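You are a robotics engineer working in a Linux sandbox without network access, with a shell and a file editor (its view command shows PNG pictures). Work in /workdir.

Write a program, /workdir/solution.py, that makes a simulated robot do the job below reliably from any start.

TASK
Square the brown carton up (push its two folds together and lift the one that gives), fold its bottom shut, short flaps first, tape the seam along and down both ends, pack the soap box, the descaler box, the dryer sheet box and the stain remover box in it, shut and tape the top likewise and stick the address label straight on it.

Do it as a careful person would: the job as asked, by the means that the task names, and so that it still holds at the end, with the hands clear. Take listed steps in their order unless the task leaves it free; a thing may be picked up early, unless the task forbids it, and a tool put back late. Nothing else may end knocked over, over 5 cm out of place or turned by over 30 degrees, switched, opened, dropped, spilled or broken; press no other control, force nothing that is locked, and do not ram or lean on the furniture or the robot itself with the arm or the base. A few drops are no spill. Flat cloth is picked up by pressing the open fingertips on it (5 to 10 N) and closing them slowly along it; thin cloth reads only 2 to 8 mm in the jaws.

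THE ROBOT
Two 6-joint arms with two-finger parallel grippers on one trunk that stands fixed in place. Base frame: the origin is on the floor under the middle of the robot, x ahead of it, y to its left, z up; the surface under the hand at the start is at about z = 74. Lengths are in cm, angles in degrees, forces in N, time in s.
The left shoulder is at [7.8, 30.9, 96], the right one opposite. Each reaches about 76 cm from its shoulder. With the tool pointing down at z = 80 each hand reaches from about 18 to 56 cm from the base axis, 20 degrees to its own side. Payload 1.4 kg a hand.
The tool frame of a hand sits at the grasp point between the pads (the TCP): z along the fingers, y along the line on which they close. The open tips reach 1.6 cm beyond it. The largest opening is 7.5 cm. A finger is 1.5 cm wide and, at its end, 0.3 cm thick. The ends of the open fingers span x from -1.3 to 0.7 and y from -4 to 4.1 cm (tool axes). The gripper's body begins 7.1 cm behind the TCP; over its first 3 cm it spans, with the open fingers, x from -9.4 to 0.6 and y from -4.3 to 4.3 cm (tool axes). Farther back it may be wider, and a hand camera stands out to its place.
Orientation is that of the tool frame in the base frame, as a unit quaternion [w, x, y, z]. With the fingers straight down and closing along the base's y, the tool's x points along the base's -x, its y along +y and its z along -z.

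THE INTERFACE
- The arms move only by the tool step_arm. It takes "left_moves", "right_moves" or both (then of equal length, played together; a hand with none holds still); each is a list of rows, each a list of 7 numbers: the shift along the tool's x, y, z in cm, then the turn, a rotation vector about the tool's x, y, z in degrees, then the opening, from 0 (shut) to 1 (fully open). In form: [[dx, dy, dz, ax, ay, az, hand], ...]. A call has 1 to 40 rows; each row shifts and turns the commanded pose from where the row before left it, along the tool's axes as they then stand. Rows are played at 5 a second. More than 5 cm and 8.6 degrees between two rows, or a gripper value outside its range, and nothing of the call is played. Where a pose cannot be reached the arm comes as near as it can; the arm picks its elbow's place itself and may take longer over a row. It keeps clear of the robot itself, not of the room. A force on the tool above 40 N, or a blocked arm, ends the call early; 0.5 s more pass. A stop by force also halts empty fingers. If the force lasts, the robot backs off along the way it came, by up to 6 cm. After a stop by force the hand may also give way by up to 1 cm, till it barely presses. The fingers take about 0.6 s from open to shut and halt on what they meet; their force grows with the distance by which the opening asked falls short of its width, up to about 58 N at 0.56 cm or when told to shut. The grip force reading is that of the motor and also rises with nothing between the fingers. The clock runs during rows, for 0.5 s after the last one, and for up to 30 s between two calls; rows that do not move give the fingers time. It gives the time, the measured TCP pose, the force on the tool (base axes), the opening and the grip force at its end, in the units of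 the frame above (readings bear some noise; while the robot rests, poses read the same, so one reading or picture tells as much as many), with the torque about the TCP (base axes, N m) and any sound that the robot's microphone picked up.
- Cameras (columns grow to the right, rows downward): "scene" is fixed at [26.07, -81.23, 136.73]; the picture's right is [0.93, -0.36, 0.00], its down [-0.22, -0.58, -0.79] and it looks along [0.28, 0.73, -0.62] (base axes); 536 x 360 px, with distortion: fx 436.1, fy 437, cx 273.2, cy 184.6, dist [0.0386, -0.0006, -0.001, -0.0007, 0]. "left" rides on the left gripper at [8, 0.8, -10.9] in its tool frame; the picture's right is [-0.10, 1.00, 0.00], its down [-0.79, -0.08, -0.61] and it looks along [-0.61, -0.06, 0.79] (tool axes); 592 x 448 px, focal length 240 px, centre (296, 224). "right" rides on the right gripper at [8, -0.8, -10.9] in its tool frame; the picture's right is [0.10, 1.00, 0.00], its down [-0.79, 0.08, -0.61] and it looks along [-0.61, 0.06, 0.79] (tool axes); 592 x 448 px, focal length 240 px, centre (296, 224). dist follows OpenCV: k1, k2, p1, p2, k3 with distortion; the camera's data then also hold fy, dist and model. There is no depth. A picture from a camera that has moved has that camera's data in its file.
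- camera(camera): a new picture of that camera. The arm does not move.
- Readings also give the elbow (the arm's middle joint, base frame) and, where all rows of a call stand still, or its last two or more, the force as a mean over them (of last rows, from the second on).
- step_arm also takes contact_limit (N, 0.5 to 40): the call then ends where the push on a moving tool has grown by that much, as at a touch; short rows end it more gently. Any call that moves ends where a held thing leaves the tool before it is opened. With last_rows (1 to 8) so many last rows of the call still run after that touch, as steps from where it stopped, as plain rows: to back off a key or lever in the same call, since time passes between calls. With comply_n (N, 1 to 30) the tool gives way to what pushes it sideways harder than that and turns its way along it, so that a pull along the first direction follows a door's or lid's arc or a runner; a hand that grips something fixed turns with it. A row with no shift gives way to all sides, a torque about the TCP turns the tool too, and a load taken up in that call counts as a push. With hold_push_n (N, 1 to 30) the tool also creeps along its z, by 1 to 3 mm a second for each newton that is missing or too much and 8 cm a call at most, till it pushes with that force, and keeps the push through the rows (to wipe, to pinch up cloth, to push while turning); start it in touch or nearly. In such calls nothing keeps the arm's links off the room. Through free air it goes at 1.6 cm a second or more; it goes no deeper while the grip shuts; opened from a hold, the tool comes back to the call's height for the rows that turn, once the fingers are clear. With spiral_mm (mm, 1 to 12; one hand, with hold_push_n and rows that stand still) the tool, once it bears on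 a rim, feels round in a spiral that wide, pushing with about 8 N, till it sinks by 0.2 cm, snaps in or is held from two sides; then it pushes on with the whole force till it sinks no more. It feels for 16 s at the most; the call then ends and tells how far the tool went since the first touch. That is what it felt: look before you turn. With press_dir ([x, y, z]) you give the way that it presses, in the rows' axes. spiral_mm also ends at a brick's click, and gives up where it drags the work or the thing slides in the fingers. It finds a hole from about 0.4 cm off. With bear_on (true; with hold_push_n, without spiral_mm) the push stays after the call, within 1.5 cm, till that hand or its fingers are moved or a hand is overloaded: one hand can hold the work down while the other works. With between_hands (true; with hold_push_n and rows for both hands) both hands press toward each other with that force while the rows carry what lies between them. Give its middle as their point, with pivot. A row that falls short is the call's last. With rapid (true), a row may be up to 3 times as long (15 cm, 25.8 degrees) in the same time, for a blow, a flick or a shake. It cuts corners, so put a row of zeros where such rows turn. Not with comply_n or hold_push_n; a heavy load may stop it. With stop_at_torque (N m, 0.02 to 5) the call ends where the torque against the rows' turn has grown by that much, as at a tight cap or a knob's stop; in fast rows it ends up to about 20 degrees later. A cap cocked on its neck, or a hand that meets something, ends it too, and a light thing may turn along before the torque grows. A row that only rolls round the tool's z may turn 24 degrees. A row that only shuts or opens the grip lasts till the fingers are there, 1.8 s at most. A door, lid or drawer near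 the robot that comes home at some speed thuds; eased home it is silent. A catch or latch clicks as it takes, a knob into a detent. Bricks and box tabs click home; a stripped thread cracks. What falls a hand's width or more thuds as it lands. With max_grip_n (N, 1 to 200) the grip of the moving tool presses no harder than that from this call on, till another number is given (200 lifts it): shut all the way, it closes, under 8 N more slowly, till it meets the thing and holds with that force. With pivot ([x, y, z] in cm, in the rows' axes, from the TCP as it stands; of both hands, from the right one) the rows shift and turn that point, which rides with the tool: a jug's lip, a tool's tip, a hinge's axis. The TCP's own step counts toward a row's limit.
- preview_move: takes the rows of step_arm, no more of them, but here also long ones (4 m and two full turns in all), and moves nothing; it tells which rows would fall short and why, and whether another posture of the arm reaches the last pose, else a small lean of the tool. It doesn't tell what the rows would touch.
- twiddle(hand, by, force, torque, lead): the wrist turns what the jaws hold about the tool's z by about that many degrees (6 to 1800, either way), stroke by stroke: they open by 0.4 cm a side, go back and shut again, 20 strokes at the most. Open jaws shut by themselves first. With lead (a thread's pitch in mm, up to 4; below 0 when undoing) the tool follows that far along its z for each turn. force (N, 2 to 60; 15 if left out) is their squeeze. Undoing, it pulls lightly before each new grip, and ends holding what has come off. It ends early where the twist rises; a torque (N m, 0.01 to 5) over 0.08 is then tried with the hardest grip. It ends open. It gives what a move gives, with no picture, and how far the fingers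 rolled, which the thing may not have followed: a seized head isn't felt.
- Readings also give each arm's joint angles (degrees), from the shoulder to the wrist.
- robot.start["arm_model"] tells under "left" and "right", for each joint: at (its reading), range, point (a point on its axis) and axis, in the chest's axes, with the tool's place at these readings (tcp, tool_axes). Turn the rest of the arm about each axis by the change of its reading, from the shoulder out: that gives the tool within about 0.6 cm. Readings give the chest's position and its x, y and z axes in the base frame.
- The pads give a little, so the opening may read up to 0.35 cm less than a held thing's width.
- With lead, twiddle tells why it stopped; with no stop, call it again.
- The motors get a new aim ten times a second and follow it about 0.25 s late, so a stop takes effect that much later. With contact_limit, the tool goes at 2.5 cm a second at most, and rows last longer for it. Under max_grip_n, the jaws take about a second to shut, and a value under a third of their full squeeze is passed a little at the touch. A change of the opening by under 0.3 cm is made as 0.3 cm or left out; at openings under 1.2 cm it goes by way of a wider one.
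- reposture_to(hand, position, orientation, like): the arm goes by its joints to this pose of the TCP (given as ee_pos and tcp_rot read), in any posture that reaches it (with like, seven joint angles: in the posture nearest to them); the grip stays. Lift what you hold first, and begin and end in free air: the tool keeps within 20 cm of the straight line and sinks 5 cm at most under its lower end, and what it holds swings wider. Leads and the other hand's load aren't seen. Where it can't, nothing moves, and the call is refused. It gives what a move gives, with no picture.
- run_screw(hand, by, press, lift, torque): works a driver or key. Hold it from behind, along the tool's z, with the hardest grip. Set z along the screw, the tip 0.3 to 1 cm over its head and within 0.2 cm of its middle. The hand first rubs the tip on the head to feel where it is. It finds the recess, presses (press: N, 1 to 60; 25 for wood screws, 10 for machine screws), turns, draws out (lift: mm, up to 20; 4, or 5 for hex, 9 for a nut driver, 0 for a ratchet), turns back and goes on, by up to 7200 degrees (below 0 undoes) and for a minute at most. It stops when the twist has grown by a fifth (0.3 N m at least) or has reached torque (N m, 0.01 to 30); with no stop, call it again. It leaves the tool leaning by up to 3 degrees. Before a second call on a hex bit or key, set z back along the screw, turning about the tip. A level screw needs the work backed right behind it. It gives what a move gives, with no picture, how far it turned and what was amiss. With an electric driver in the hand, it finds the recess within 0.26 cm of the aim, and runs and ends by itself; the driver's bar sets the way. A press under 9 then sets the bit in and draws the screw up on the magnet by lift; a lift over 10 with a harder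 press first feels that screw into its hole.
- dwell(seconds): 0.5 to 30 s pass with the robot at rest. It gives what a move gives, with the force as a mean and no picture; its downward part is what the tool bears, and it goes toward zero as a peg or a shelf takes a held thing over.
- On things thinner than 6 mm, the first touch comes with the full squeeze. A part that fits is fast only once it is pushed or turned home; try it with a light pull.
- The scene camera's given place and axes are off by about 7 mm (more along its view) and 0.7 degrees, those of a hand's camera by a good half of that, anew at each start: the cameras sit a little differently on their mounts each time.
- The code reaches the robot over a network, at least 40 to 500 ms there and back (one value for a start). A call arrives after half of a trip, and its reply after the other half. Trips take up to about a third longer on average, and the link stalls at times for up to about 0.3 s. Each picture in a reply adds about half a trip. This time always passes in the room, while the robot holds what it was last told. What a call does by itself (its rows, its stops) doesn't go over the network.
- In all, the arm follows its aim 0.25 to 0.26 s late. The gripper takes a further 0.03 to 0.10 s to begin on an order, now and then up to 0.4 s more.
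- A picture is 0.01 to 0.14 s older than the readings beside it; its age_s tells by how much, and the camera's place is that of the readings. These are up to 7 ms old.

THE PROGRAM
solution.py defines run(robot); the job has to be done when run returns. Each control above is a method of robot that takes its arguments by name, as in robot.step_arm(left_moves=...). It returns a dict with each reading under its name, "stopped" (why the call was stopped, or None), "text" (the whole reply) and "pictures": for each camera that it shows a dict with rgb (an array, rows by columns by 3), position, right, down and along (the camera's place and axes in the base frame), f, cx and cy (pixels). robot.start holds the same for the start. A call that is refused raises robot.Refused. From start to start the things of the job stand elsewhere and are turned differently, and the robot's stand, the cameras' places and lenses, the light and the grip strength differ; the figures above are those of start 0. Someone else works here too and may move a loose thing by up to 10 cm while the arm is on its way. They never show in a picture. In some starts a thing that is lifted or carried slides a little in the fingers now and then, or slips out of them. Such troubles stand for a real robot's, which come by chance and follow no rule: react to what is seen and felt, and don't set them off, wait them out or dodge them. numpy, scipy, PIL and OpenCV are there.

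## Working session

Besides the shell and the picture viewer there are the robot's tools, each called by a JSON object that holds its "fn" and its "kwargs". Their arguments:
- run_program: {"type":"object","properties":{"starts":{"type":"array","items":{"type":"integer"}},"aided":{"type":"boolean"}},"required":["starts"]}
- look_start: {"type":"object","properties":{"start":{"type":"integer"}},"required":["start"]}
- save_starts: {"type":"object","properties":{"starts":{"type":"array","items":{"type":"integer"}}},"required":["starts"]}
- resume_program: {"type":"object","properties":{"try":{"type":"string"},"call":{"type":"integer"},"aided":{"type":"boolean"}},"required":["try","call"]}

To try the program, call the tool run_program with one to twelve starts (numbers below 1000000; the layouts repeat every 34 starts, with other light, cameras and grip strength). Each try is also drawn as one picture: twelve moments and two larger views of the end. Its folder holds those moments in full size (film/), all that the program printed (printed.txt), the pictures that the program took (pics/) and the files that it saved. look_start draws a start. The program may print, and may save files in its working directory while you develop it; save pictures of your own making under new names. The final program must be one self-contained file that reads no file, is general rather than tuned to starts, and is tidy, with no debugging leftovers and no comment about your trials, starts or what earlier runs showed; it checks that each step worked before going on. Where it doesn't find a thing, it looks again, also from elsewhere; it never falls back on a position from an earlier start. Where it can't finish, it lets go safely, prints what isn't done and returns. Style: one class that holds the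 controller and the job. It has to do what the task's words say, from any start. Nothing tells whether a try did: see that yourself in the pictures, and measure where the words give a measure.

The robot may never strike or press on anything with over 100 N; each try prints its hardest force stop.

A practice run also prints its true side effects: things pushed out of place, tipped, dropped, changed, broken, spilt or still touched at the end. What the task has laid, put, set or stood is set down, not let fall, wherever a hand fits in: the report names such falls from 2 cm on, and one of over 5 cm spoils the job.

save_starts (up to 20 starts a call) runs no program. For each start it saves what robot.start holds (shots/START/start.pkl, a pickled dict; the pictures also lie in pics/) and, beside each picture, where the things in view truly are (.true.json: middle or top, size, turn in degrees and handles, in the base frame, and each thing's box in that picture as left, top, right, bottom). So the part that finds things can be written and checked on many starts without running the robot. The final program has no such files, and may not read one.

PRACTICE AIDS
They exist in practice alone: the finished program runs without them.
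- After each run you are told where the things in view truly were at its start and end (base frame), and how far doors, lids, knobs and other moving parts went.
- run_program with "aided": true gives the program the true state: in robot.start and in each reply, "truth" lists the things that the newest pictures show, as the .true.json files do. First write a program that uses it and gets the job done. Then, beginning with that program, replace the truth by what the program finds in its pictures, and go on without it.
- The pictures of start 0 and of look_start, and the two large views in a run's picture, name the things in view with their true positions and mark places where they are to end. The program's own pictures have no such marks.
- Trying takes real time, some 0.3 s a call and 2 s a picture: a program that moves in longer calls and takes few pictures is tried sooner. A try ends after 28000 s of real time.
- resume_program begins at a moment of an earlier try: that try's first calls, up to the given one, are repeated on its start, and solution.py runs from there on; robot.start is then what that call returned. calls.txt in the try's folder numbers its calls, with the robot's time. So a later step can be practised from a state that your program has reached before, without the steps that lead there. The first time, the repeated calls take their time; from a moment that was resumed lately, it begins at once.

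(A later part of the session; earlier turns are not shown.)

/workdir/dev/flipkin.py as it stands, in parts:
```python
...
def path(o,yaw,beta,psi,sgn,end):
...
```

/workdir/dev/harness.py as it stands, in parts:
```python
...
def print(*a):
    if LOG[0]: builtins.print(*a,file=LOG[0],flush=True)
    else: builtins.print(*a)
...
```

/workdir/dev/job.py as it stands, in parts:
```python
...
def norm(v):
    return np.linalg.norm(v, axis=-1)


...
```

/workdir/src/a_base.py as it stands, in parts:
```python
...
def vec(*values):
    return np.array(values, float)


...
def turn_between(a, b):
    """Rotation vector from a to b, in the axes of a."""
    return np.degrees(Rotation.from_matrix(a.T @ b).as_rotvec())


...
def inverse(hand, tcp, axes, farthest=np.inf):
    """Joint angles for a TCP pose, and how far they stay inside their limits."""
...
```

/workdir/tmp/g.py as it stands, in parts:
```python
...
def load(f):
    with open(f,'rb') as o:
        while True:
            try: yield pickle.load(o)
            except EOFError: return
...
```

View /workdir/runs/091_start1001/film.png

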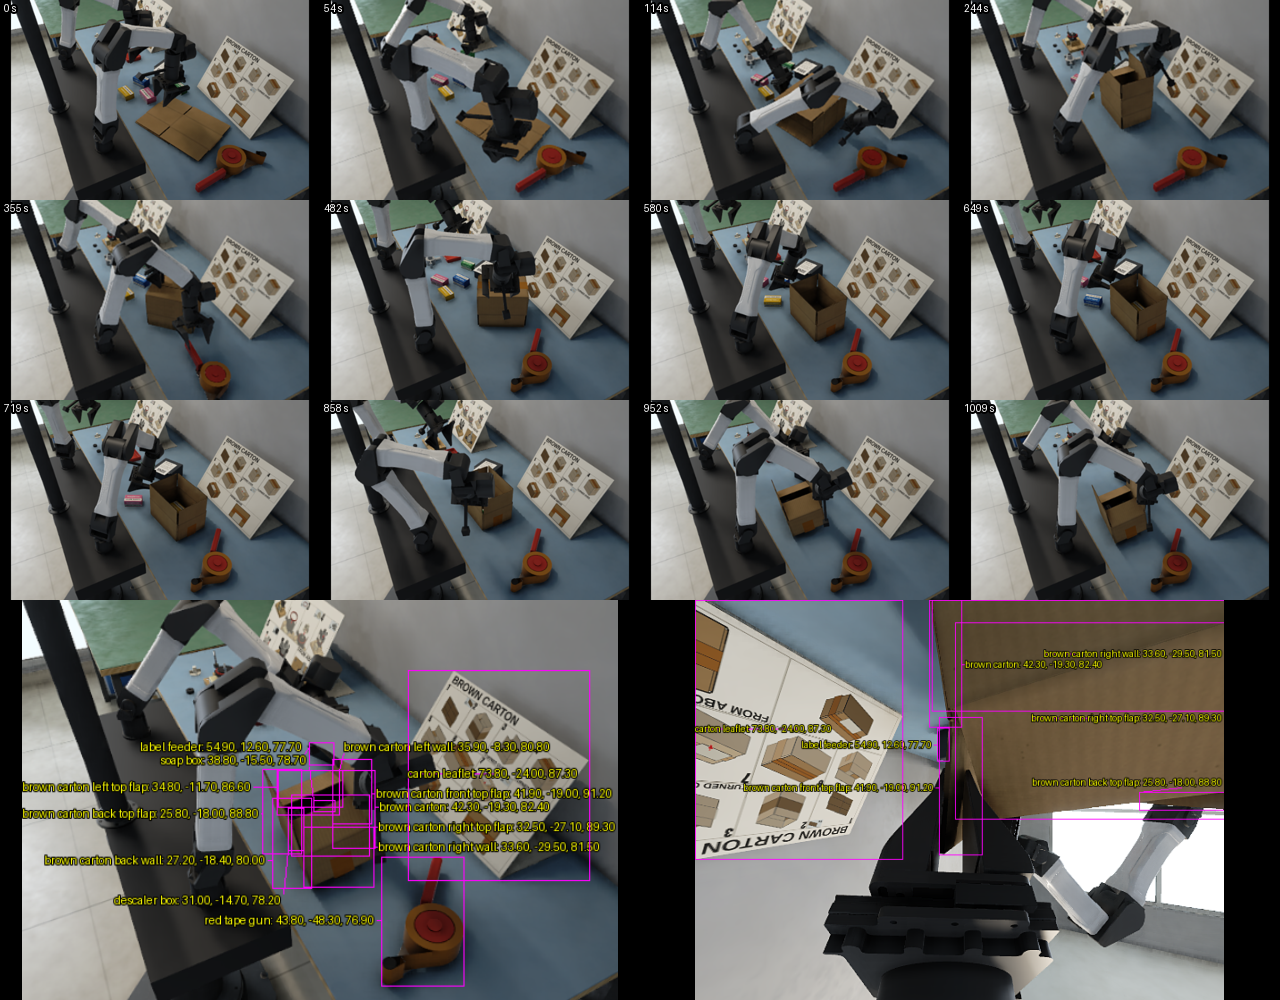

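```bash
cd /workdir; f=runs/091_start1001/log.txt; sed -n '192,200p;222,231p;250,262p;282,292p' $f | cut -c1-220 | sed -e 's/fetch:1951.pack:20[0-9]*//'; sed -n '294,400p' $f | cut -c1-200 | sed -e 's/:[0-9]*\/fold_flaps:[0-9]*//'
```

```text
#303 grip:530/take_box:1853/put_in:1974/ R[25.2  1.3 75.5] e0.2 F1 g4.98 C[ 41.9 -20.2  79.2] y95 uz-0 w90 sk-0  
#304 take_box:1854/put_in:1974/ R[25.   1.  81.8] e0.9 F2 g4.98 C[ 41.9 -20.2  79.2] y95 uz-0 w90 sk-0  
#305 travel:617/put_in:1989/ R[ 39.7 -16.1  94.9] e0.5 F2 g4.98 C[ 41.9 -20.2  79.2] y95 uz-0 w90 sk-0  
#306 put_in:1990/ R[ 43.6 -14.4  76.9] e1.6 F1 g4.98 C[ 41.9 -20.2  79.3] y95 uz0 w90 sk-0  
#307 let_go:1874/put_in:1992/ R[ 43.4 -14.4  76.8] e1.4 F2 g5.88 C[ 42.2 -20.1  79.2] y96 uz0 w90 sk-0  !!the right forearm leant on something, up to 8 N 
#308 put_in:1994/ R[ 39.7 -16.   95. ] e0.5 F1 g5.88 C[ 42.2 -20.1  79.2] y96 uz0 w90 sk-0  
#309 travel:617/put_in:1995/ R[ 39.7 -16.   95.1] e0.4 F1 g7.47 C[ 42.2 -20.1  79.2] y96 uz0 w90 sk-0  
       inside soap box [25.  0.  0.  0.]
#311 travel:617/go_and_look:692/look_at_carton:828/see_carton:834 L[ 33.4  -0.6 100.8] e0.2 F2 g7.50 C[ 42.2 -20.1  79.2] y96 uz0 w90 sk-0  
#336 grip:530/take_box:1853/put_in:1974/ R[25.2  1.8 76. ] e0.3 F1 g4.68 C[ 42.2 -20.1  79.2] y96 uz0 w90 sk-0  
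#337 take_box:1854/put_in:1974/ R[25.   1.4 82.4] e0.9 F4 g4.68 C[ 42.2 -20.1  79.2] y96 uz0 w90 sk-0  
#338 travel:617/put_in:1989/ R[ 39.7 -16.1  94.3] e0.7 F1 g4.68 C[ 42.2 -20.1  79.2] y96 uz0 w90 sk-0  
#339 put_in:1990/ R[ 38.9 -14.3  79.2] e3.4 F12 g4.68 C[ 42.2 -20.1  79.2] y96 uz0 w90 sk-0 ft-3 !!the right forearm leant on something, up to 6 N 
#340 let_go:1874/put_in:1992/ R[ 39.  -14.3  79.6] e3.8 F1 g5.67 C[ 42.2 -20.1  79.2] y96 uz0 w90 sk-0  !!the right forearm leant on something, up to 6 N {'right hand out of reach, approached as far a
#341 let_go:1874/put_in:1992/ R[ 39.  -14.3  79.6] e3.8 F1 g5.67 C[ 42.2 -20.1  79.2] y96 uz0 w90 sk-0  
#342 put_in:1994/ R[ 39.1 -16.8  94.3] e1.6 F3 g5.67 C[ 42.2 -20.1  79.2] y96 uz0 w90 sk-0  !!the right forearm leant on something, up to 8 N 
#343 travel:617/put_in:1995/ R[ 39.1 -16.8  94.4] e1.5 F2 g7.47 C[ 42.2 -20.1  79.2] y96 uz0 w90 sk-0  
       inside descaler box [ 0. 22.  0.  0.]
#345 travel:617/go_and_look:692/look_at_carton:828/see_carton:834 L[ 33.2  -0.5 100.9] e0.5 F3 g7.50 C[ 42.1 -20.1  79.2] y96 uz0 w90 sk0  
#367 travel:617/take_box:1851/put_in:1974/ R[25.5  1.2 82.3] e0.7 F2 g7.47 C[ 42.2 -20.1  79.2] y96 uz-0 w90 sk-0  
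#368 reach:520/take_box:1852/put_in:1974/ R[25.8  1.5 78.7] e0.3 F1 g7.47 C[ 42.2 -20.1  79.2] y96 uz-0 w90 sk-0  
#369 reach:520/take_box:1852/put_in:1974/ R[26.   1.7 75.5] e0.2 F1 g7.47 C[ 42.2 -20.1  79.2] y96 uz-0 w90 sk-0  
#370 grip:530/take_box:1853/put_in:1974/ R[25.9  1.6 75.4] e0.2 F1 g4.89 C[ 42.2 -20.1  79.2] y96 uz-0 w90 sk-0  
#371 take_box:1854/put_in:1974/ R[25.4  1.2 82. ] e0.8 F2 g4.89 C[ 42.2 -20.1  79.2] y96 uz-0 w90 sk-0  
#372 travel:617/put_in:1989/ R[ 39.9 -27.6  94.7] e1.3 F3 g4.89 C[ 42.2 -20.1  79.2] y96 uz-0 w90 sk-0  
#373 put_in:1990/ R[ 45.5 -27.9  78.1] e2.7 F17 g4.68 C[ 42.2 -20.2  79.2] y96 uz-0 w90 sk-0  {'heard': 'crack'}
#374 let_go:1874/put_in:1992/ R[ 45.5 -28.   78.2] e2.8 F20 g5.88 C[ 42.7 -20.   79.2] y96 uz-0 w90 sk-1  
#375 put_in:1994/ R[ 39.9 -27.9  94.4] e1.6 F1 g6.06 C[ 42.7 -20.   79.2] y96 uz-0 w90 sk-1  
#376 travel:617/put_in:1995/ R[ 39.9 -27.9  94.5] e1.5 F1 g7.47 C[ 42.7 -20.   79.2] y96 uz-0 w90 sk-1  
       inside dryer sheet box [ 0.  0. 16.  0.]
#378 travel:617/go_and_look:692/look_at_carton:828/see_carton:834 L[ 33.2  -0.8 100.7] e0.5 F3 g7.50 C[ 42.7 -20.   79.2] y96 uz-0 w90 sk-1  
#379 travel:617/go_and_look:692/look_at_carton:828/see_carton:834 R[ 30.5 -35.4  99.7] e2.1 F2 g7.47 C[ 42.7 -20.   79.2] y96 uz-0 w90 sk-1  
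#402 reach:520/take_box:1852/put_in:1974/ R[25.3  1.5 75.6] e0.2 F1 g6.15 C[ 42.6 -20.   79.2] y96 uz-0 w90 sk-1  
#403 grip:530/take_box:1853/put_in:1974/ R[25.4  1.5 75.5] e0.3 F2 g3.96 C[ 42.6 -20.   79.2] y96 uz-0 w90 sk-1  
#404 take_box:1854/put_in:1974/ R[24.7  0.9 81.9] e0.9 F2 g3.96 C[ 42.6 -20.   79.2] y96 uz-0 w90 sk-1  
#405 travel:617/put_in:1989/ R[ 40.7 -27.2  93.7] e0.9 F3 g3.96 C[ 42.6 -20.   79.2] y96 uz-0 w90 sk-1  
#406 put_in:1990/ R[ 40.  -28.6  76.3] e1.0 F7 g3.96 C[ 42.6 -20.   79.2] y96 uz-0 w90 sk-1  
#407 let_go:1874/put_in:1992/ R[ 40.1 -28.6  76.3] e1.1 F6 g4.95 C[ 42.6 -20.   79.2] y96 uz-0 w90 sk-1 ft-3 
#408 put_in:1994/ R[ 40.6 -27.6  93.7] e1.3 F2 g4.95 C[ 42.6 -20.   79.2] y96 uz-0 w90 sk-1  
#409 travel:617/put_in:1995/ R[ 40.6 -27.6  93.7] e1.3 F2 g7.50 C[ 42.6 -20.   79.2] y96 uz-0 w90 sk-1  
       inside stain remover box [ 0.  0. 11.  3.]
#411 travel:617/go_and_look:692/look_at_carton:828/see_carton:834 L[ 33.5  -0.5 101. ] e0.4 F1 g7.50 C[ 42.7 -20.   79.2] y96 uz-0 w90 sk-1  
#412 travel:617/go_and_look:692/look_at_carton:828/see_carton:834 R[ 30.9 -35.2  99.9] e2.0 F1 g7.50 C[ 42.7 -20.   79.2] y96 uz-0 w90 sk-1  
CKPT fold_flaps2 call 415
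== fold_flaps
#416 travel:617/pinch_far_flap R[ 48.8 -30.1  93.5] e0.9 F2 g5.22 C[ 42.7 -20.   79.2] y96 uz-0 w90 sk-1  
#417 reach:520/pinch_far_flap R[ 49.  -26.2  87.7] e0.6 F4 g5.22 C[ 42.7 -20.   79.2] y96 uz-0 w90 sk-1  
#418 grip:530/pinch_far_flap R[ 48.9 -26.1  87.6] e0.6 F2 g0.27 C[ 42.7 -20.   79.2] y96 uz-0 w90 sk-0 ft4 
#419 reach:520/pinch_far_flap R[ 46.4 -18.6  87.6] e0.8 F2 g0.27 C[ 40.5 -12.1  79.2] y92 uz-0 w90 sk0 ft4 
#420 reach:520/pinch_far_flap R[ 46.4 -18.3  87.6] e1.0 F1 g0.27 C[ 40.5 -11.9  79.2] y92 uz-0 w90 sk-0 ft4 
#421 pinch_far_flap R[ 46.4 -18.4  87.6] e0.8 F2 g0.27 C[ 40.5 -11.9  79.2] y92 uz-0 w90 sk-0 ft4 
#422 travel:617/go_and_look:692/look_at_carton:828/see_carton:834 L[ 30.5   7.  101. ] e0.3 F1 g7.50 C[ 40.5 -11.9  79.2] y92 uz-0 w90 sk-0 ft4 
   saw carton: moved [ 0.3 -0.1  0. ] err [-1.1 -1.3  0.2] yaw -1.7 skew 0.7 flaps [0.4 0.4] q0.84
#425 travel:617/fold_left_flap L[43.   3.6 91.2] e0.4 F3 g4.35 C[ 40.5 -11.8  79.2] y92 uz0 w90 sk-0 ft4 
#426 fold_left_flap L[44.6 -1.9 90. ] e0.6 F3 g0.00 C[ 40.5 -11.8  79.2] y92 uz0 w90 sk-0 ft4 
#427 fold:1245/fold_left_flap L[45.  -2.2 89.5] e2.2 F5 g0.00 R[ 46.4 -18.4  87.6] e1.7 F3 g0.24 C[ 40.4 -11.9  79.2] y92 uz-0 w90 sk-0 ft4 
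       fold t10 a-3 r5.4 f5.1
#428 fold:1245/fold_left_flap L[44.9 -2.2 89.5] e3.6 F7 g0.00 R[ 46.5 -18.3  87.6] e2.9 F6 g0.27 C[ 40.5 -11.9  79.2] y92 uz0 w90 sk-0 ft3 
       fold t10 a-0 r5.4 f7.2
#429 fold:1245/fold_left_flap L[44.9 -2.3 89.5] e4.8 F9 g0.00 R[ 46.5 -18.2  87.7] e3.9 F8 g0.27 C[ 40.6 -12.   79.2] y92 uz0 w90 sk-0 ft3 
       fold t10 a1 r5.4 f9.0
#430 fold:1245/fold_left_flap L[44.8 -2.3 89.6] e5.8 F11 g0.00 R[ 46.6 -18.1  87.7] e4.7 F11 g0.27 C[ 40.6 -12.   79.2] y93 uz0 w90 sk-0 ft3 
       fold t11 a3 r5.5 f10.8
#431 fold:1245/fold_left_flap L[44.7 -2.4 89.6] e6.6 F11 g0.00 R[ 46.7 -18.   87.7] e5.4 F12 g0.27 C[ 40.6 -12.   79.2] y93 uz-0 w90 sk-0 ft3 
       fold t13 a5 r5.5 f12.0
#432 fold_left_flap L[42.3  3.6 91. ] e0.3 F3 g0.00 R[ 46.6 -18.5  87.6] e0.7 F3 g0.27 C[ 40.5 -12.   79.2] y93 uz0 w90 sk-0 ft4 
#433 grip:530/leave_far_flap:1302/fold_left_flap R[ 46.5 -18.5  87.6] e0.8 F1 g4.53 C[ 40.5 -12.   79.2] y93 uz0 w90 sk-0  
#434 leave_far_flap:1303/fold_left_flap R[ 45.7 -22.7  93.2] e0.7 F3 g4.53 C[ 40.6 -12.   79.2] y93 uz-0 w90 sk-0 rt-4 
#435 travel:617/go_and_look:692/look_at_carton:828/see_carton:834 L[ 30.6   7.  100.8] e0.3 F1 g7.47 C[ 40.6 -12.   79.2] y93 uz-0 w90 sk-0 rt-4 
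#436 travel:617/go_and_look:692/look_at_carton:828/see_carton:834 R[ 24.3 -30.8  99.8] e2.2 F1 g7.50 C[ 40.6 -12.1  79.2] y93 uz0 w90 sk0  
   saw carton: moved [ 0.1 -0.2  0. ] err [-1.2 -1.4  0.2] yaw -1.9 skew 0.1 flaps [0.1 1.3] q0.84
#440 travel:617/crease_left_flap R[36.9 -3.5 94.2] e1.5 F2 g4.50 C[ 40.6 -12.1  79.2] y93 uz0 w90 sk0  
#441 reach:520/crease_left_flap R[39.3 -3.3 89.7] e1.3 F0 g4.50 C[ 40.6 -12.1  79.2] y93 uz0 w90 sk0  
#442 reach:520/crease_left_flap R[39.5 -3.1 88.6] e1.3 F1 g4.50 C[ 40.6 -12.1  79.2] y93 uz0 w90 sk0  
#443 grip:530/crease_left_flap R[39.6 -2.8 88.8] e1.1 F2 g0.27 C[ 40.7 -13.3  79.2] y93 uz-0 w90 sk0  
#444 crease_left_flap R[38.9 -6.9 87.1] e1.0 F2 g0.27 C[ 40.2 -13.8  79.2] y95 uz0 w90 sk-0 lt53 
#445 crease_left_flap R[38.9 -5.2 88.5] e1.1 F2 g0.24 C[ 40.2 -13.8  79.2] y95 uz0 w90 sk0 lt27 
#446 grip:530/crease_left_flap R[39.  -5.3 88.5] e1.1 F1 g2.94 C[ 40.2 -13.8  79.2] y95 uz0 w90 sk0 lt26 
#447 crease_left_flap R[36.6 -7.3 92.9] e1.1 F2 g2.94 C[ 40.2 -13.8  79.2] y95 uz0 w90 sk0 lt26 
#448 travel:617/go_and_look:692/look_at_carton:828/see_carton:834 R[ 24.6 -31.4  99.4] e2.5 F2 g7.50 C[ 40.2 -13.8  79.2] y95 uz0 w90 sk0 lt26 
   saw carton: moved [-0.3 -1.7  0. ] err [-1.2 -1.4  0.2] yaw -2.1 skew -0.1 flaps [-0.4  0.5] q0.85
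#452 travel:617/pinch_far_flap R[ 46.8 -24.6  93.7] e1.4 F2 g5.31 C[ 40.2 -13.8  79.2] y95 uz0 w90 sk0 lt26 
#453 reach:520/pinch_far_flap R[ 46.9 -20.   88.9] e1.6 F3 g5.31 C[ 40.2 -13.8  79.2] y95 uz0 w90 sk0 lt26 rt48 
#454 reach:520/pinch_far_flap R[ 47.  -19.7  88.2] e2.0 F5 g5.31 C[ 40.2 -13.8  79.2] y95 uz0 w90 sk0 lt26 rt54 
#455 reach:520/pinch_far_flap R[ 47.  -19.7  87.7] e2.2 F5 g5.31 C[ 40.2 -13.8  79.2] y95 uz0 w90 sk0 lt26 rt59 
#456 grip:530/pinch_far_flap R[ 46.7 -19.8  87.3] e1.8 F6 g0.30 C[ 40.4 -13.8  79.2] y94 uz-0 w90 sk-0 ft3 lt26 rt60 
#457 reach:520/pinch_far_flap R[ 46.1 -18.6  87.6] e1.0 F3 g0.27 C[ 40.2 -12.2  79.3] y91 uz-0 w90 sk0 lt26 rt59 
#458 reach:520/pinch_far_flap R[ 46.2 -18.3  87.8] e1.2 F2 g0.27 C[ 40.3 -11.9  79.4] y91 uz-1 w90 sk0 lt26 rt59 
#459 pinch_far_flap R[ 46.3 -18.5  87.8] e1.0 F2 g0.27 C[ 40.3 -12.   79.4] y91 uz-1 w90 sk-0 lt26 rt59 
   saw carton: moved [ 0.2 -0.3  0. ] err [-1.1 -1.4 -0. ] yaw -1.7 skew 0.6 flaps [-0.   0.5] q0.82
#462 travel:617/fold_left_flap L[43.2  3.6 91.1] e0.4 F0 g3.09 C[ 40.3 -12.   79.4] y91 uz-1 w90 sk-0 lt26 rt59 
#463 fold_left_flap L[44.6 -2.5 90.2] e0.3 F1 g0.00 C[ 40.3 -12.   79.4] y91 uz-1 w90 sk-0 lt26 rt59 
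#464 fold:1245/fold_left_flap L[44.5 -4.4 90.6] e0.1 F1 g0.00 R[ 46.2 -18.1  87.8] e1.5 F3 g0.27 C[ 40.3 -11.8  79.4] y91 uz-1 w90 sk0 lt26 rt58 
       fold t10 a16 r6.7 f1.2
#465 fold:1245/fold_left_flap L[44.5 -5.3 89.8] e0.5 F2 g0.00 R[ 46.3 -18.2  87.6] e1.3 F4 g0.27 C[ 40.3 -11.8  79.4] y91 uz-1 w90 sk-0 lt32 rt58 
       fold t26 a26 r6.1 f1.2
#466 fold:1245/fold_left_flap L[44.5 -6.  89.3] e0.6 F4 g0.00 R[ 46.3 -18.2  87.6] e1.6 F4 g0.27 C[ 40.3 -11.8  79.4] y91 uz-1 w90 sk0 lt40 rt58 
       fold t36 a35 r5.9 f1.5
#467 fold:1245/fold_left_flap L[44.5 -7.  88.4] e1.0 F4 g0.00 R[ 46.4 -18.2  87.6] e1.6 F4 g0.27 C[ 40.3 -11.9  79.3] y91 uz-1 w90 sk-0 lt52 rt56 
       fold t53 a48 r5.8 f2.5
#468 fold:1245/fold_left_flap L[44.5 -7.6 87.5] e1.8 F5 g0.00 R[ 46.4 -18.2  87.5] e1.9 F4 g0.27 C[ 40.4 -11.9  79.3] y91 uz-1 w90 sk-0 lt62 rt55 
       fold t66 a59 r5.7 f4.0
#469 fold:1245/fold_left_flap L[44.4 -8.  86.5] e3.2 F6 g0.00 R[ 46.5 -18.2  87.5] e2.1 F4 g0.27 C[ 40.4 -11.9  79.3] y91 uz-0 w90 sk-0 lt74 rt54 
       fold t77 a70 r5.6 f5.4
#470 fold:1245/fold_left_flap L[42.9 -8.5 84.4] e3.6 F4 g0.00 R[ 46.5 -18.2  87.5] e2.1 F4 g0.27 C[ 40.4 -11.8  79.3] y91 uz-1 w90 sk-0 lt96 rt52 
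       fold t88 a92 r5.5 f4.6
#471 fold:1245/fold_left_flap L[41.  -8.3 81.8] e2.8 F2 g0.00 R[ 46.7 -18.1  87.5] e1.9 F2 g0.27 C[ 40.5 -11.7  79.3] y91 uz-1 w90 sk0 lt120 rt52 
       fold t110 a118 r5.8 f2.8
#472 fold:1245/fold_left_flap L[41.6 -8.1 81.2] e2.6 F3 g0.00 R[ 46.8 -18.2  87.5] e1.8 F2 g0.27 C[ 40.5 -11.6  79.3] y91 uz-1 w90 sk0 lt124 rt52 
       fold t125 a125 r5.8 f2.9
#473 fold_left_flap L[41.6 -8.1 81.2] e2.6 F3 g0.00 C[ 40.6 -11.6  79.3] y91 uz-0 w90 sk0 lt124 rt52 
#474 fold_left_flap L[41.7 -8.1 81.2] e2.6 F3 g0.00 C[ 40.6 -11.6  79.3] y91 uz-0 w90 sk0 lt124 rt52 
#475 fold_left_flap L[41.7 -8.1 81.2] e2.6 F2 g0.00 C[ 40.5 -11.6  79.3] y91 uz-0 w90 sk0 lt124 rt52 
#476 fold_left_flap L[39.3  1.2 91.2] e0.4 F2 g0.00 R[ 46.1 -18.4  88. ] e1.1 F2 g0.27 C[ 40.3 -11.7  79.5] y90 uz0 w92 sk0 lt75 rt52 
#477 reach:520/fold_left_flap R[ 46.1 -18.4  87.9] e1.1 F3 g0.27 C[ 40.3 -11.7  79.5] y90 uz0 w92 sk0 lt75 rt52 
#478 reach:520/fold_left_flap R[ 46.2 -18.2  87.8] e1.6 F2 g0.27 C[ 40.4 -11.6  79.4] y90 uz-0 w91 sk0 lt75 rt52 
#479 reach:520/fold_left_flap R[ 46.4 -18.2  87.5] e1.8 F3 g0.27 C[ 40.4 -11.6  79.3] y90 uz-0 w90 sk0 lt75 rt52 
#480 hand_over_far_flap L[46.7  1.4 88.3] e0.5 F1 g4.50 C[ 40.4 -11.6  79.3] y90 uz-0 w90 sk0 lt75 rt52 
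#481 reach:520/hand_over_far_flap L[46.6 -1.1 88.5] e0.4 F2 g4.50 C[ 40.4 -11.6  79.3] y90 uz0 w90 sk0 lt75 rt52 
#482 reach:520/hand_over_far_flap L[46.6 -6.3 88.6] e0.4 F1 g4.50 C[ 40.4 -11.6  79.3] y90 uz0 w90 sk0 lt75 rt52 
#483 hand_over_far_flap L[46.6 -6.4 88.7] e0.4 F2 g0.27 R[ 46.9 -18.2  87.5] e1.5 F2 g3.78 C[ 39.1 -11.7  79.3] y91 uz-0 w90 sk0 lt75 rt52 
#484 hand_over_far_flap R[ 40.  -23.9  91.8] e5.5 F17 g0.96 C[ 36.  -15.4  81.1] y80 uz-3 w101 sk0 ft-8 lt75 rt46 
#485 travel:617/fold_right_flap R[ 40.  -23.9  91.8] e5.5 F16 g0.96 C[ 36.  -15.4  81.1] y80 uz-3 w101 sk0 ft-8 lt75 rt46 
   low carton fit q0.36 [ 35.5 -15.2  84.8  -1.8   0.   -3.8]
   saw carton: moved [0. 0. 0.] err [ 3.2  2.  -1.7] yaw 8.7 skew 0.2 flaps [ 0.  -3.8] q0.36
#489 reach:520/fold_right_flap R[ 40.2 -22.3  90.8] e3.3 F3 g1.05 C[ 35.9 -13.8  80.6] y79 uz-2 w99 sk0 ft-6 lt75 rt46 
#490 reach:520/fold_right_flap R[ 40.9 -22.7  90.2] e5.4 F12 g1.02 C[ 36.3 -13.8  80.3] y81 uz0 w98 sk0 ft-6 lt75 rt46 
#491 reach:520/fold_right_flap R[ 41.1 -22.7  89.9] e6.2 F14 g0.99 C[ 36.3 -13.7  80.2] y82 uz0 w97 sk0 ft-6 lt75 rt46 
#492 fold:1245/fold_right_flap L[43.1 -9.6 91.3] e1.5 F11 g0.42 R[ 40.  -21.9  90.7] e1.8 F11 g1.05 C[ 35.9 -13.8  80.5] y81 uz0 w100 sk0 ft-7 lt75 rt46 
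       fold t10 a17 r6.8 f1.1
#493 fold:1245/fold_right_flap L[43.6 -9.1 90.9] e2.0 F14 g0.42 R[ 40.8 -21.4  90.1] e1.9 F14 g1.29 C[ 36.1 -13.3  80.3] y82 uz1 w98 sk0 ft-7 lt75 rt46 
       fold t27 a19 r6.2 f2.7
#494 fold:1245/fold_right_flap L[43.9 -9.3 90.6] e2.9 F17 g0.45 R[ 41.2 -21.4  89.7] e1.8 F17 g1.32 C[ 36.3 -13.3  80.2] y82 uz1 w97 sk0 ft-7 lt75 rt46 
       fold t29 a21 r5.9 f4.3
#495 fold:1245/fold_right_flap L[44.1 -9.4 90.4] e3.8 F20 g0.48 R[ 41.5 -21.5  89.4] e1.9 F18 g1.35 C[ 36.4 -13.4  80.1] y83 uz1 w95 sk0 ft-7 lt75 rt46 
       fold t31 a24 r5.6 f5.9
#496 fold:1245/fold_right_flap L[44.3 -9.5 90.3] e4.7 F21 g0.51 R[ 41.6 -21.4  89.2] e2.3 F21 g1.38 C[ 36.4 -13.4  80. ] y83 uz1 w95 sk0 ft-8 lt75 rt46 
       fold t34 a26 r5.5 f7.5
#497 fold:1245/fold_right_flap L[44.3 -9.6 90.2] e5.5 F23 g0.54 R[ 41.8 -21.4  89.1] e2.8 F22 g1.41 C[ 36.4 -13.4  79.9] y83 uz1 w94 sk0 ft-8 lt75 rt46 
       fold t36 a28 r5.4 f9.1
#498 fold_right_flap L[ 42.5 -12.   91.9] e2.2 F9 g0.33 R[ 39.7 -25.5  91.4] e4.7 F12 g1.05 C[ 35.7 -17.   80.8] y84 uz-0 w103 sk0 ft-10 lt75 rt37 
#499 travel:617/fold_right_flap R[ 39.6 -25.6  91.5] e4.7 F8 g1.17 C[ 35.5 -16.9  80.8] y83 uz0 w103 sk0 ft-10 lt75 rt37 
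   low carton fit q0.27 [ 35.5 -17.3  82.5  -3.3   0.   -0.4]
   saw carton: moved [0. 0. 0.] err [ 3.7  3.5 -1.4] yaw 6.1 skew 0.3 flaps [ 0.  -0.4] q0.27
#503 reach:520/fold_right_flap R[ 40.3 -24.2  90.9] e2.1 F12 g1.56 C[ 35.7 -15.7  80.7] y84 uz0 w101 sk1 ft-11 lt75 rt39 
#504 reach:520/fold_right_flap R[ 41.  -24.   90.3] e3.2 F13 g1.59 C[ 35.7 -15.5  80.5] y85 uz1 w99 sk2 ft-11 lt75 rt40 
#505 reach:520/fold_right_flap R[ 41.3 -24.   90. ] e4.2 F11 g1.59 C[ 35.7 -15.5  80.5] y86 uz2 w98 sk2 ft-11 lt75 rt40 
#506 fold:1245/fold_right_flap L[ 42.7 -10.9  91.4] e2.0 F12 g0.39 R[ 40.7 -23.4  90.6] e1.5 F13 g1.59 C[ 35.7 -15.5  80.5] y85 uz1 w99 sk2 ft-11 lt75 rt40 
       fold t10 a0 r6.5 f4.5
#507 fold:1245/fold_right_flap L[ 42.9 -11.   91.2] e3.3 F16 g0.39 R[ 40.9 -23.4  90.4] e2.1 F16 g1.59 C[ 35.8 -15.6  80.4] y85 uz1 w98 sk2 ft-11 lt75 rt40 
```

```bash
cd /workdir; cat > tmp/l1.py <<'E'
import sys,pickle; sys.path.insert(0,'/workdir/dev')
from job import *
np.set_printoptions(precision=1,suppress=True,linewidth=200)
f=open(f'/workdir/runs/{sys.argv[1]}/log.pkl','rb'); lo,hi=int(sys.argv[2]),int(sys.argv[3]); h=sys.argv[4]
while True:
    try: n,cmd,err,r=pickle.load(f)
    except EOFError: break
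    if lo<=n<=hi:
        w,x,y,z=r[h+'_tcp_rot']; R=Rotation.from_quat([x,y,z,w]).as_matrix()
        q,m=inverse(h,*cmd[h][:2])
        print(n,'dp',cmd[h][0]-r[h+'_ee_pos'],'dr',turn_between(R,cmd[h][1]),'q',vec(*r[h+'_joint angles']),'qc',q,'m %.0f'%m,'F',vec(*r[h+'_force']))
        if len(sys.argv)>5 and n==int(sys.argv[5]): print(r['text'][:700]); print({k:v for k,v in r.items() if 'reach' in k})
E
python tmp/l1.py 091_start1001 336 346 right 340;  python tmp/l1.py 091_start1001 371 379 right; grep -n "LOWEST, HIGHEST\|^LOWEST\|^HIGHEST" src/a_base.py; grep -n "def within_reach" -A22 src/a_base.py
```

```text
336 dp [-0.2  0.   0.2] dr [0.4 0.1 0.4] q [ 42.4  38.4   0.  110.9  26.6  66.1  84.8] qc [ 42.6  38.2 110.7  27.3 -24.   85.2] m 33 F [-0.9 -0.8  0.2]
337 dp [0.  0.4 0.8] dr [-0.6  0.  -0.2] q [ 42.3  29.6   0.  107.6  39.9  66.1  84.7] qc [ 42.6  28.7 106.9  40.6 -24.   85.2] m 33 F [ 0.2  2.6 -3.2]
338 dp [0.3 0.1 0.6] dr [-0.4  0.2  0.3] q [  5.8   5.9   0.  111.5  43.5  66.3  88.9] qc [  5.8   5.9 110.4  44.2 -23.8  89.4] m 29 F [-0.8  0.2 -0.3]
339 dp [-1.4 -0.4 -3.1] dr [ 3.3 -2.2  1.9] q [  8.6  29.7   0.  116.9  26.1  65.7  92. ] qc [  9.   33.4 118.4  24.4 -22.3  92.9] m 25 F [-4.  -1.8 11.1]
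340 dp [-1.5 -0.4 -3.4] dr [ 3.6 -2.4  2. ] q [  8.5  29.2   0.  116.7  26.8  65.5  91.9] qc [  9.   33.4 118.4  24.4 -22.3  92.9] m 25 F [-1.   0.3  0.9]
t: 669.7
left_ee_pos: [22.92, 47.12, 99.09]
left_tcp_rot: [0.063, -0.32, 0.945, 0.006]
left_force: [1.6, -0.4, 0.4]
left_mean force: [0.17, -0.01, 0.05]
left_moment: [-0.01, -0.01, 0.01]
left_finger_gap: 7.5
left_gripper_force: 0.2
left_joint angles: [-45.8, -3.6, 0.0, 104.8, 72.0, 87.3, -8.3]
left_elbow: [6.19, 30.21, 122.29]
right_ee_pos: [40.42, -13.86, 81.64]
right_tcp_rot: [-0.122, 0.639, 0.737, 0.185]
right_force: [-1.0, 0.3, 0.9]
right_mean force: [-1.05, -0.26, 0.28]
right_moment: [0.0, -0.04, -0.01]
right_finger_gap: 5.67
right_gripper_force: 0.5
right_joint angles: [8.5, 29.2, 0.0, 116.7, 26.8, 65.5, 91.9]
right_elbow: [20.71, -27.79, 119.11]
right hand out of reach, approached as 
{'right hand out of reach, approached as far as the arm can': "row 1 (row 1: the arm can't take that pose from this posture; short by 0.0 cm and 4.0 degrees)"}
341 dp [-1.5 -0.4 -3.4] dr [ 3.6 -2.4  2. ] q [  8.5  29.2   0.  116.7  26.8  65.5  91.9] qc [  9.   33.4 118.4  24.4 -22.3  92.9] m 25 F [-0.3 -0.1  0.4]
342 dp [1.1 0.9 0.6] dr [ 3.3 -2.2  1.4] q [  3.2   2.2   0.  117.5  38.3  63.   86.8] qc [  5.8   5.9 110.4  44.2 -23.8  89.4] m 29 F [-1.6  0.8 -2.2]
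343 dp [1.1 1.  0.5] dr [ 3.2 -2.1  1.3] q [  3.2   2.3   0.  117.1  38.8  63.   86.8] qc [  5.8   5.9 110.4  44.2 -23.8  89.4] m 29 F [-0.1  1.5 -0.2]
345 dp [1.  1.  0.4] dr [ 3.2 -2.1  1.3] q [  3.2   2.3   0.  117.1  38.8  63.   86.8] qc [  5.8   5.9 110.4  44.2 -23.8  89.4] m 29 F [-0.9 -0.4  0.6]
346 dp [0.9 1.1 1.6] dr [-0.9  4.4  1. ] q [-33.8 -10.1   0.  111.7  71.2  45.1 -90.2] qc [-27.8  -9.5 106.3  72.2 -39.7 -82.2] m 16 F [-0.8 -0.2 -0.5]
371 dp [0.4 0.6 0.5] dr [2.9 1.6 1.9] q [ 42.4  32.5   0.  103.2  42.2  67.5  71.1] qc [ 42.4  35.8  96.9  48.7 -23.1  71.7] m 39 F [-0.2 -2.  -0.8]
372 dp [0.9 0.6 0.7] dr [-3.4  2.2 -1.2] q [ 24.    6.3   0.  109.7  49.1 114.2 -71.5] qc [ 24.7  11.9 101.5  56.4  25.3 -70.1] m 32 F [-2.5 -1.1 -1.4]
373 dp [-1.6 -0.5 -2.1] dr [-6.6  2.5 -2.7] q [ 20.   30.1   0.  123.    2.7 113.5 -75.7] qc [ 20.5  34.3 120.4   9.   24.4 -74.8] m 43 F [-7.9 -3.6 15. ]
374 dp [-1.5 -0.4 -2.3] dr [-6.2  2.3 -2.2] q [ 19.9  29.9   0.  122.8   3.5 113.5 -76.1] qc [ 20.5  34.3 120.4   9.   24.4 -74.8] m 43 F [-5.4 -2.5 18.6]
375 dp [0.9 0.9 0.9] dr [-2.8  2.4 -1.1] q [ 23.3   6.6   0.  109.8  49.2 113.6 -71.9] qc [ 24.7  11.9 101.5  56.4  25.3 -70.1] m 32 F [-0.3  0.6 -1. ]
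376 dp [0.9 0.9 0.8] dr [-2.9  2.4 -1.1] q [ 23.3   6.4   0.  109.8  49.2 113.6 -71.9] qc [ 24.7  11.9 101.5  56.4  25.3 -70.1] m 32 F [ 0.5 -0.4 -1.2]
378 dp [0.9 0.9 0.8] dr [-2.9  2.3 -1.3] q [ 23.3   6.4   0.  109.8  49.2 113.6 -71.9] qc [ 24.7  11.9 101.5  56.4  25.3 -70.1] m 32 F [0.9 1.5 0.4]
379 dp [1.1 1.1 1.4] dr [-0.9  3.9  1.3] q [-34.2 -10.5   0.  111.5  72.   45.6 -90.9] qc [-28.1  -9.6 106.4  72.5 -39.7 -82.6] m 16 F [ 1.1 -0.5  1.6]
70:LOWEST, HIGHEST = vec(-148, -88, 25, -88, -88, -118), vec(148, 118, 175, 88, 88, 118)
124:def within_reach(hand, tcp, axes):
125-    """The pose itself or, where joints would be at their ends, the one that the arm takes instead."""
126-    return forward(hand, np.clip(inverse(hand, tcp, axes, STRETCH)[0], LOWEST + 1, HIGHEST - 1))[:2]
127-
128-
129-def one_row(start, goal):
130-    """As much of the way between two poses (tcp, axes, opening) as one row may go."""
131-    shift, turn = goal[0] - start[0], turn_between(start[1], goal[1])
132-    part = 1 / max(1, norm(shift) / 4.98, norm(turn) / 8.58)
133-    return start[0] + part * shift, start[1] @ spin(part * turn), goal[2]
134-
135-
136-def jacobian(hand, joints, point=ZERO):
137-    """Turn of the tool and shift of a point on it, for a degree of each joint."""
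138-    tcp, r, _ = forward(hand, np.vstack([joints, joints + 0.01 * np.eye(6)]))
139-    at = tcp + r @ point
140-    return np.vstack([Rotation.from_matrix(r[1:] @ r[0].T).as_rotvec(degrees=True).T, (at[1:] - at[0]).T]) / 0.01
141-
142-
143-def pushing(hand, p, axes, force, moment=ZERO, point=TIP, max_lag=30):
144-    """Aim at which the soft arm, with its point held at p, exerts this force and moment (N cm)."""
145-    q = inverse(hand, p - axes @ point, axes)[0]
146-    rates = jacobian(hand, q, point)
```

```bash
cd /workdir; cat > tmp/l2.py <<'E'
import sys,pickle,glob; sys.path.insert(0,'/workdir/dev')
from job import *
np.set_printoptions(precision=1,suppress=True,linewidth=200)
for p in sorted(glob.glob('/workdir/runs/08[1-6]*/log.pkl')+glob.glob('/workdir/runs/09*/log.pkl')):
    f=open(p,'rb'); L=[]
    while True:
        try: L.append(pickle.load(f))
        except EOFError: break
    txt={l.split()[0]:l for l in open(p[:-3]+'txt') if l[0]=='#'}
    for i,(n,cmd,err,r) in enumerate(L):
        for k,v in r.items():
            if 'reach' in k:
                h=k.split()[0]; after=[]
                for m,c,e,rr in L[i+1:i+60]:
                    if 'travel' in txt[f'#{m}'].split()[1][:7] and f' {h[0].upper()}[' in txt[f'#{m}']:
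                        w,x,y,z=rr[h+'_tcp_rot']; R=Rotation.from_quat([x,y,z,w]).as_matrix(); after.append((round(norm(c[h][0]-rr[h+'_ee_pos']),1),round(norm(turn_between(R,c[h][1])),1)))
                print(p.split('/')[3],n,txt[f'#{n}'].split()[1][:30],h,v[-110:],[tuple(map(float,a)) for a in after[:3]])
E
python tmp/l2.py; grep -h "leant" runs/08[4-6]*/log.txt | sed -e 's/ [LR]\[.*!!the/ /' | cut -c1-110 | awk '{$1="";print}' | sed 's/:[0-9]*//g' | sort | uniq -c | sort -rn | head -30; cat tmp/mock_?.txt | grep -c START
```

```text
081_start10 50 let_go:1703/move_box:1722/fetc left row 1 (row 1: the arm can't take that pose from this posture; short by 0.0 cm and 3.0 degrees) [(0.2, 3.7), (1.4, 3.0), (0.3, 3.3)]
082_start15 254 roll:1529/tape_seam:1582/tape: right row 1 (row 1: the arm would meet the other arm; short by 0.7 cm and 0.0 degrees) []
082_start15 259 tape_seam:1584/tape:1554 left row 5 (row 5: the arm would meet the other arm; short by 1.6 cm and 3.0 degrees) [(2.6, 5.9)]
082_start15 260 tape_seam:1584/tape:1554 left row 1 (row 1: the arm would meet the other arm; short by 1.7 cm and 3.0 degrees) [(2.6, 5.9)]
082_start15 306 roll:1529/tape_seam:1592/tape: right row 11 (row 11: the arm would meet the robot's body; short by 0.6 cm and 1.0 degrees) [(2.2, 4.1), (33.3, 52.4)]
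082_start15 321 release_gun:1467/lay_gun_down: right row 2 (row 2: joint 4 at its end (1 is at the shoulder); short by 0.5 cm and 0.0 degrees) [(33.3, 52.4)]
082_start15 322 release_gun:1467/lay_gun_down: right row 1 (row 1: joint 4 at its end (1 is at the shoulder); short by 1.1 cm and 0.0 degrees) [(33.3, 52.4)]
082_start17 305 let_go:1734/put_in:1844/fetch: right row 1 (row 1: the arm can't take that pose from this posture; short by 0.0 cm and 4.0 degrees) [(1.5, 3.5), (2.4, 3.5), (3.1, 3.9)]
082_start19 604 tape_seam:1584/tape:1554 left row 5 (row 5: the arm would meet the other arm; short by 0.4 cm and 1.0 degrees) [(2.3, 4.1), (0.3, 0.4), (0.2, 0.4)]
082_start19 605 tape_seam:1584/tape:1554 left row 1 (row 1: the arm would meet the other arm; short by 1.9 cm and 3.0 degrees) [(2.3, 4.1), (0.3, 0.4), (0.2, 0.4)]
091_start1001 340 let_go:1874/put_in:1992/fetch: right row 1 (row 1: the arm can't take that pose from this posture; short by 0.0 cm and 4.0 degrees) [(1.5, 4.1), (2.1, 4.6), (3.3, 4.7)]
33
```

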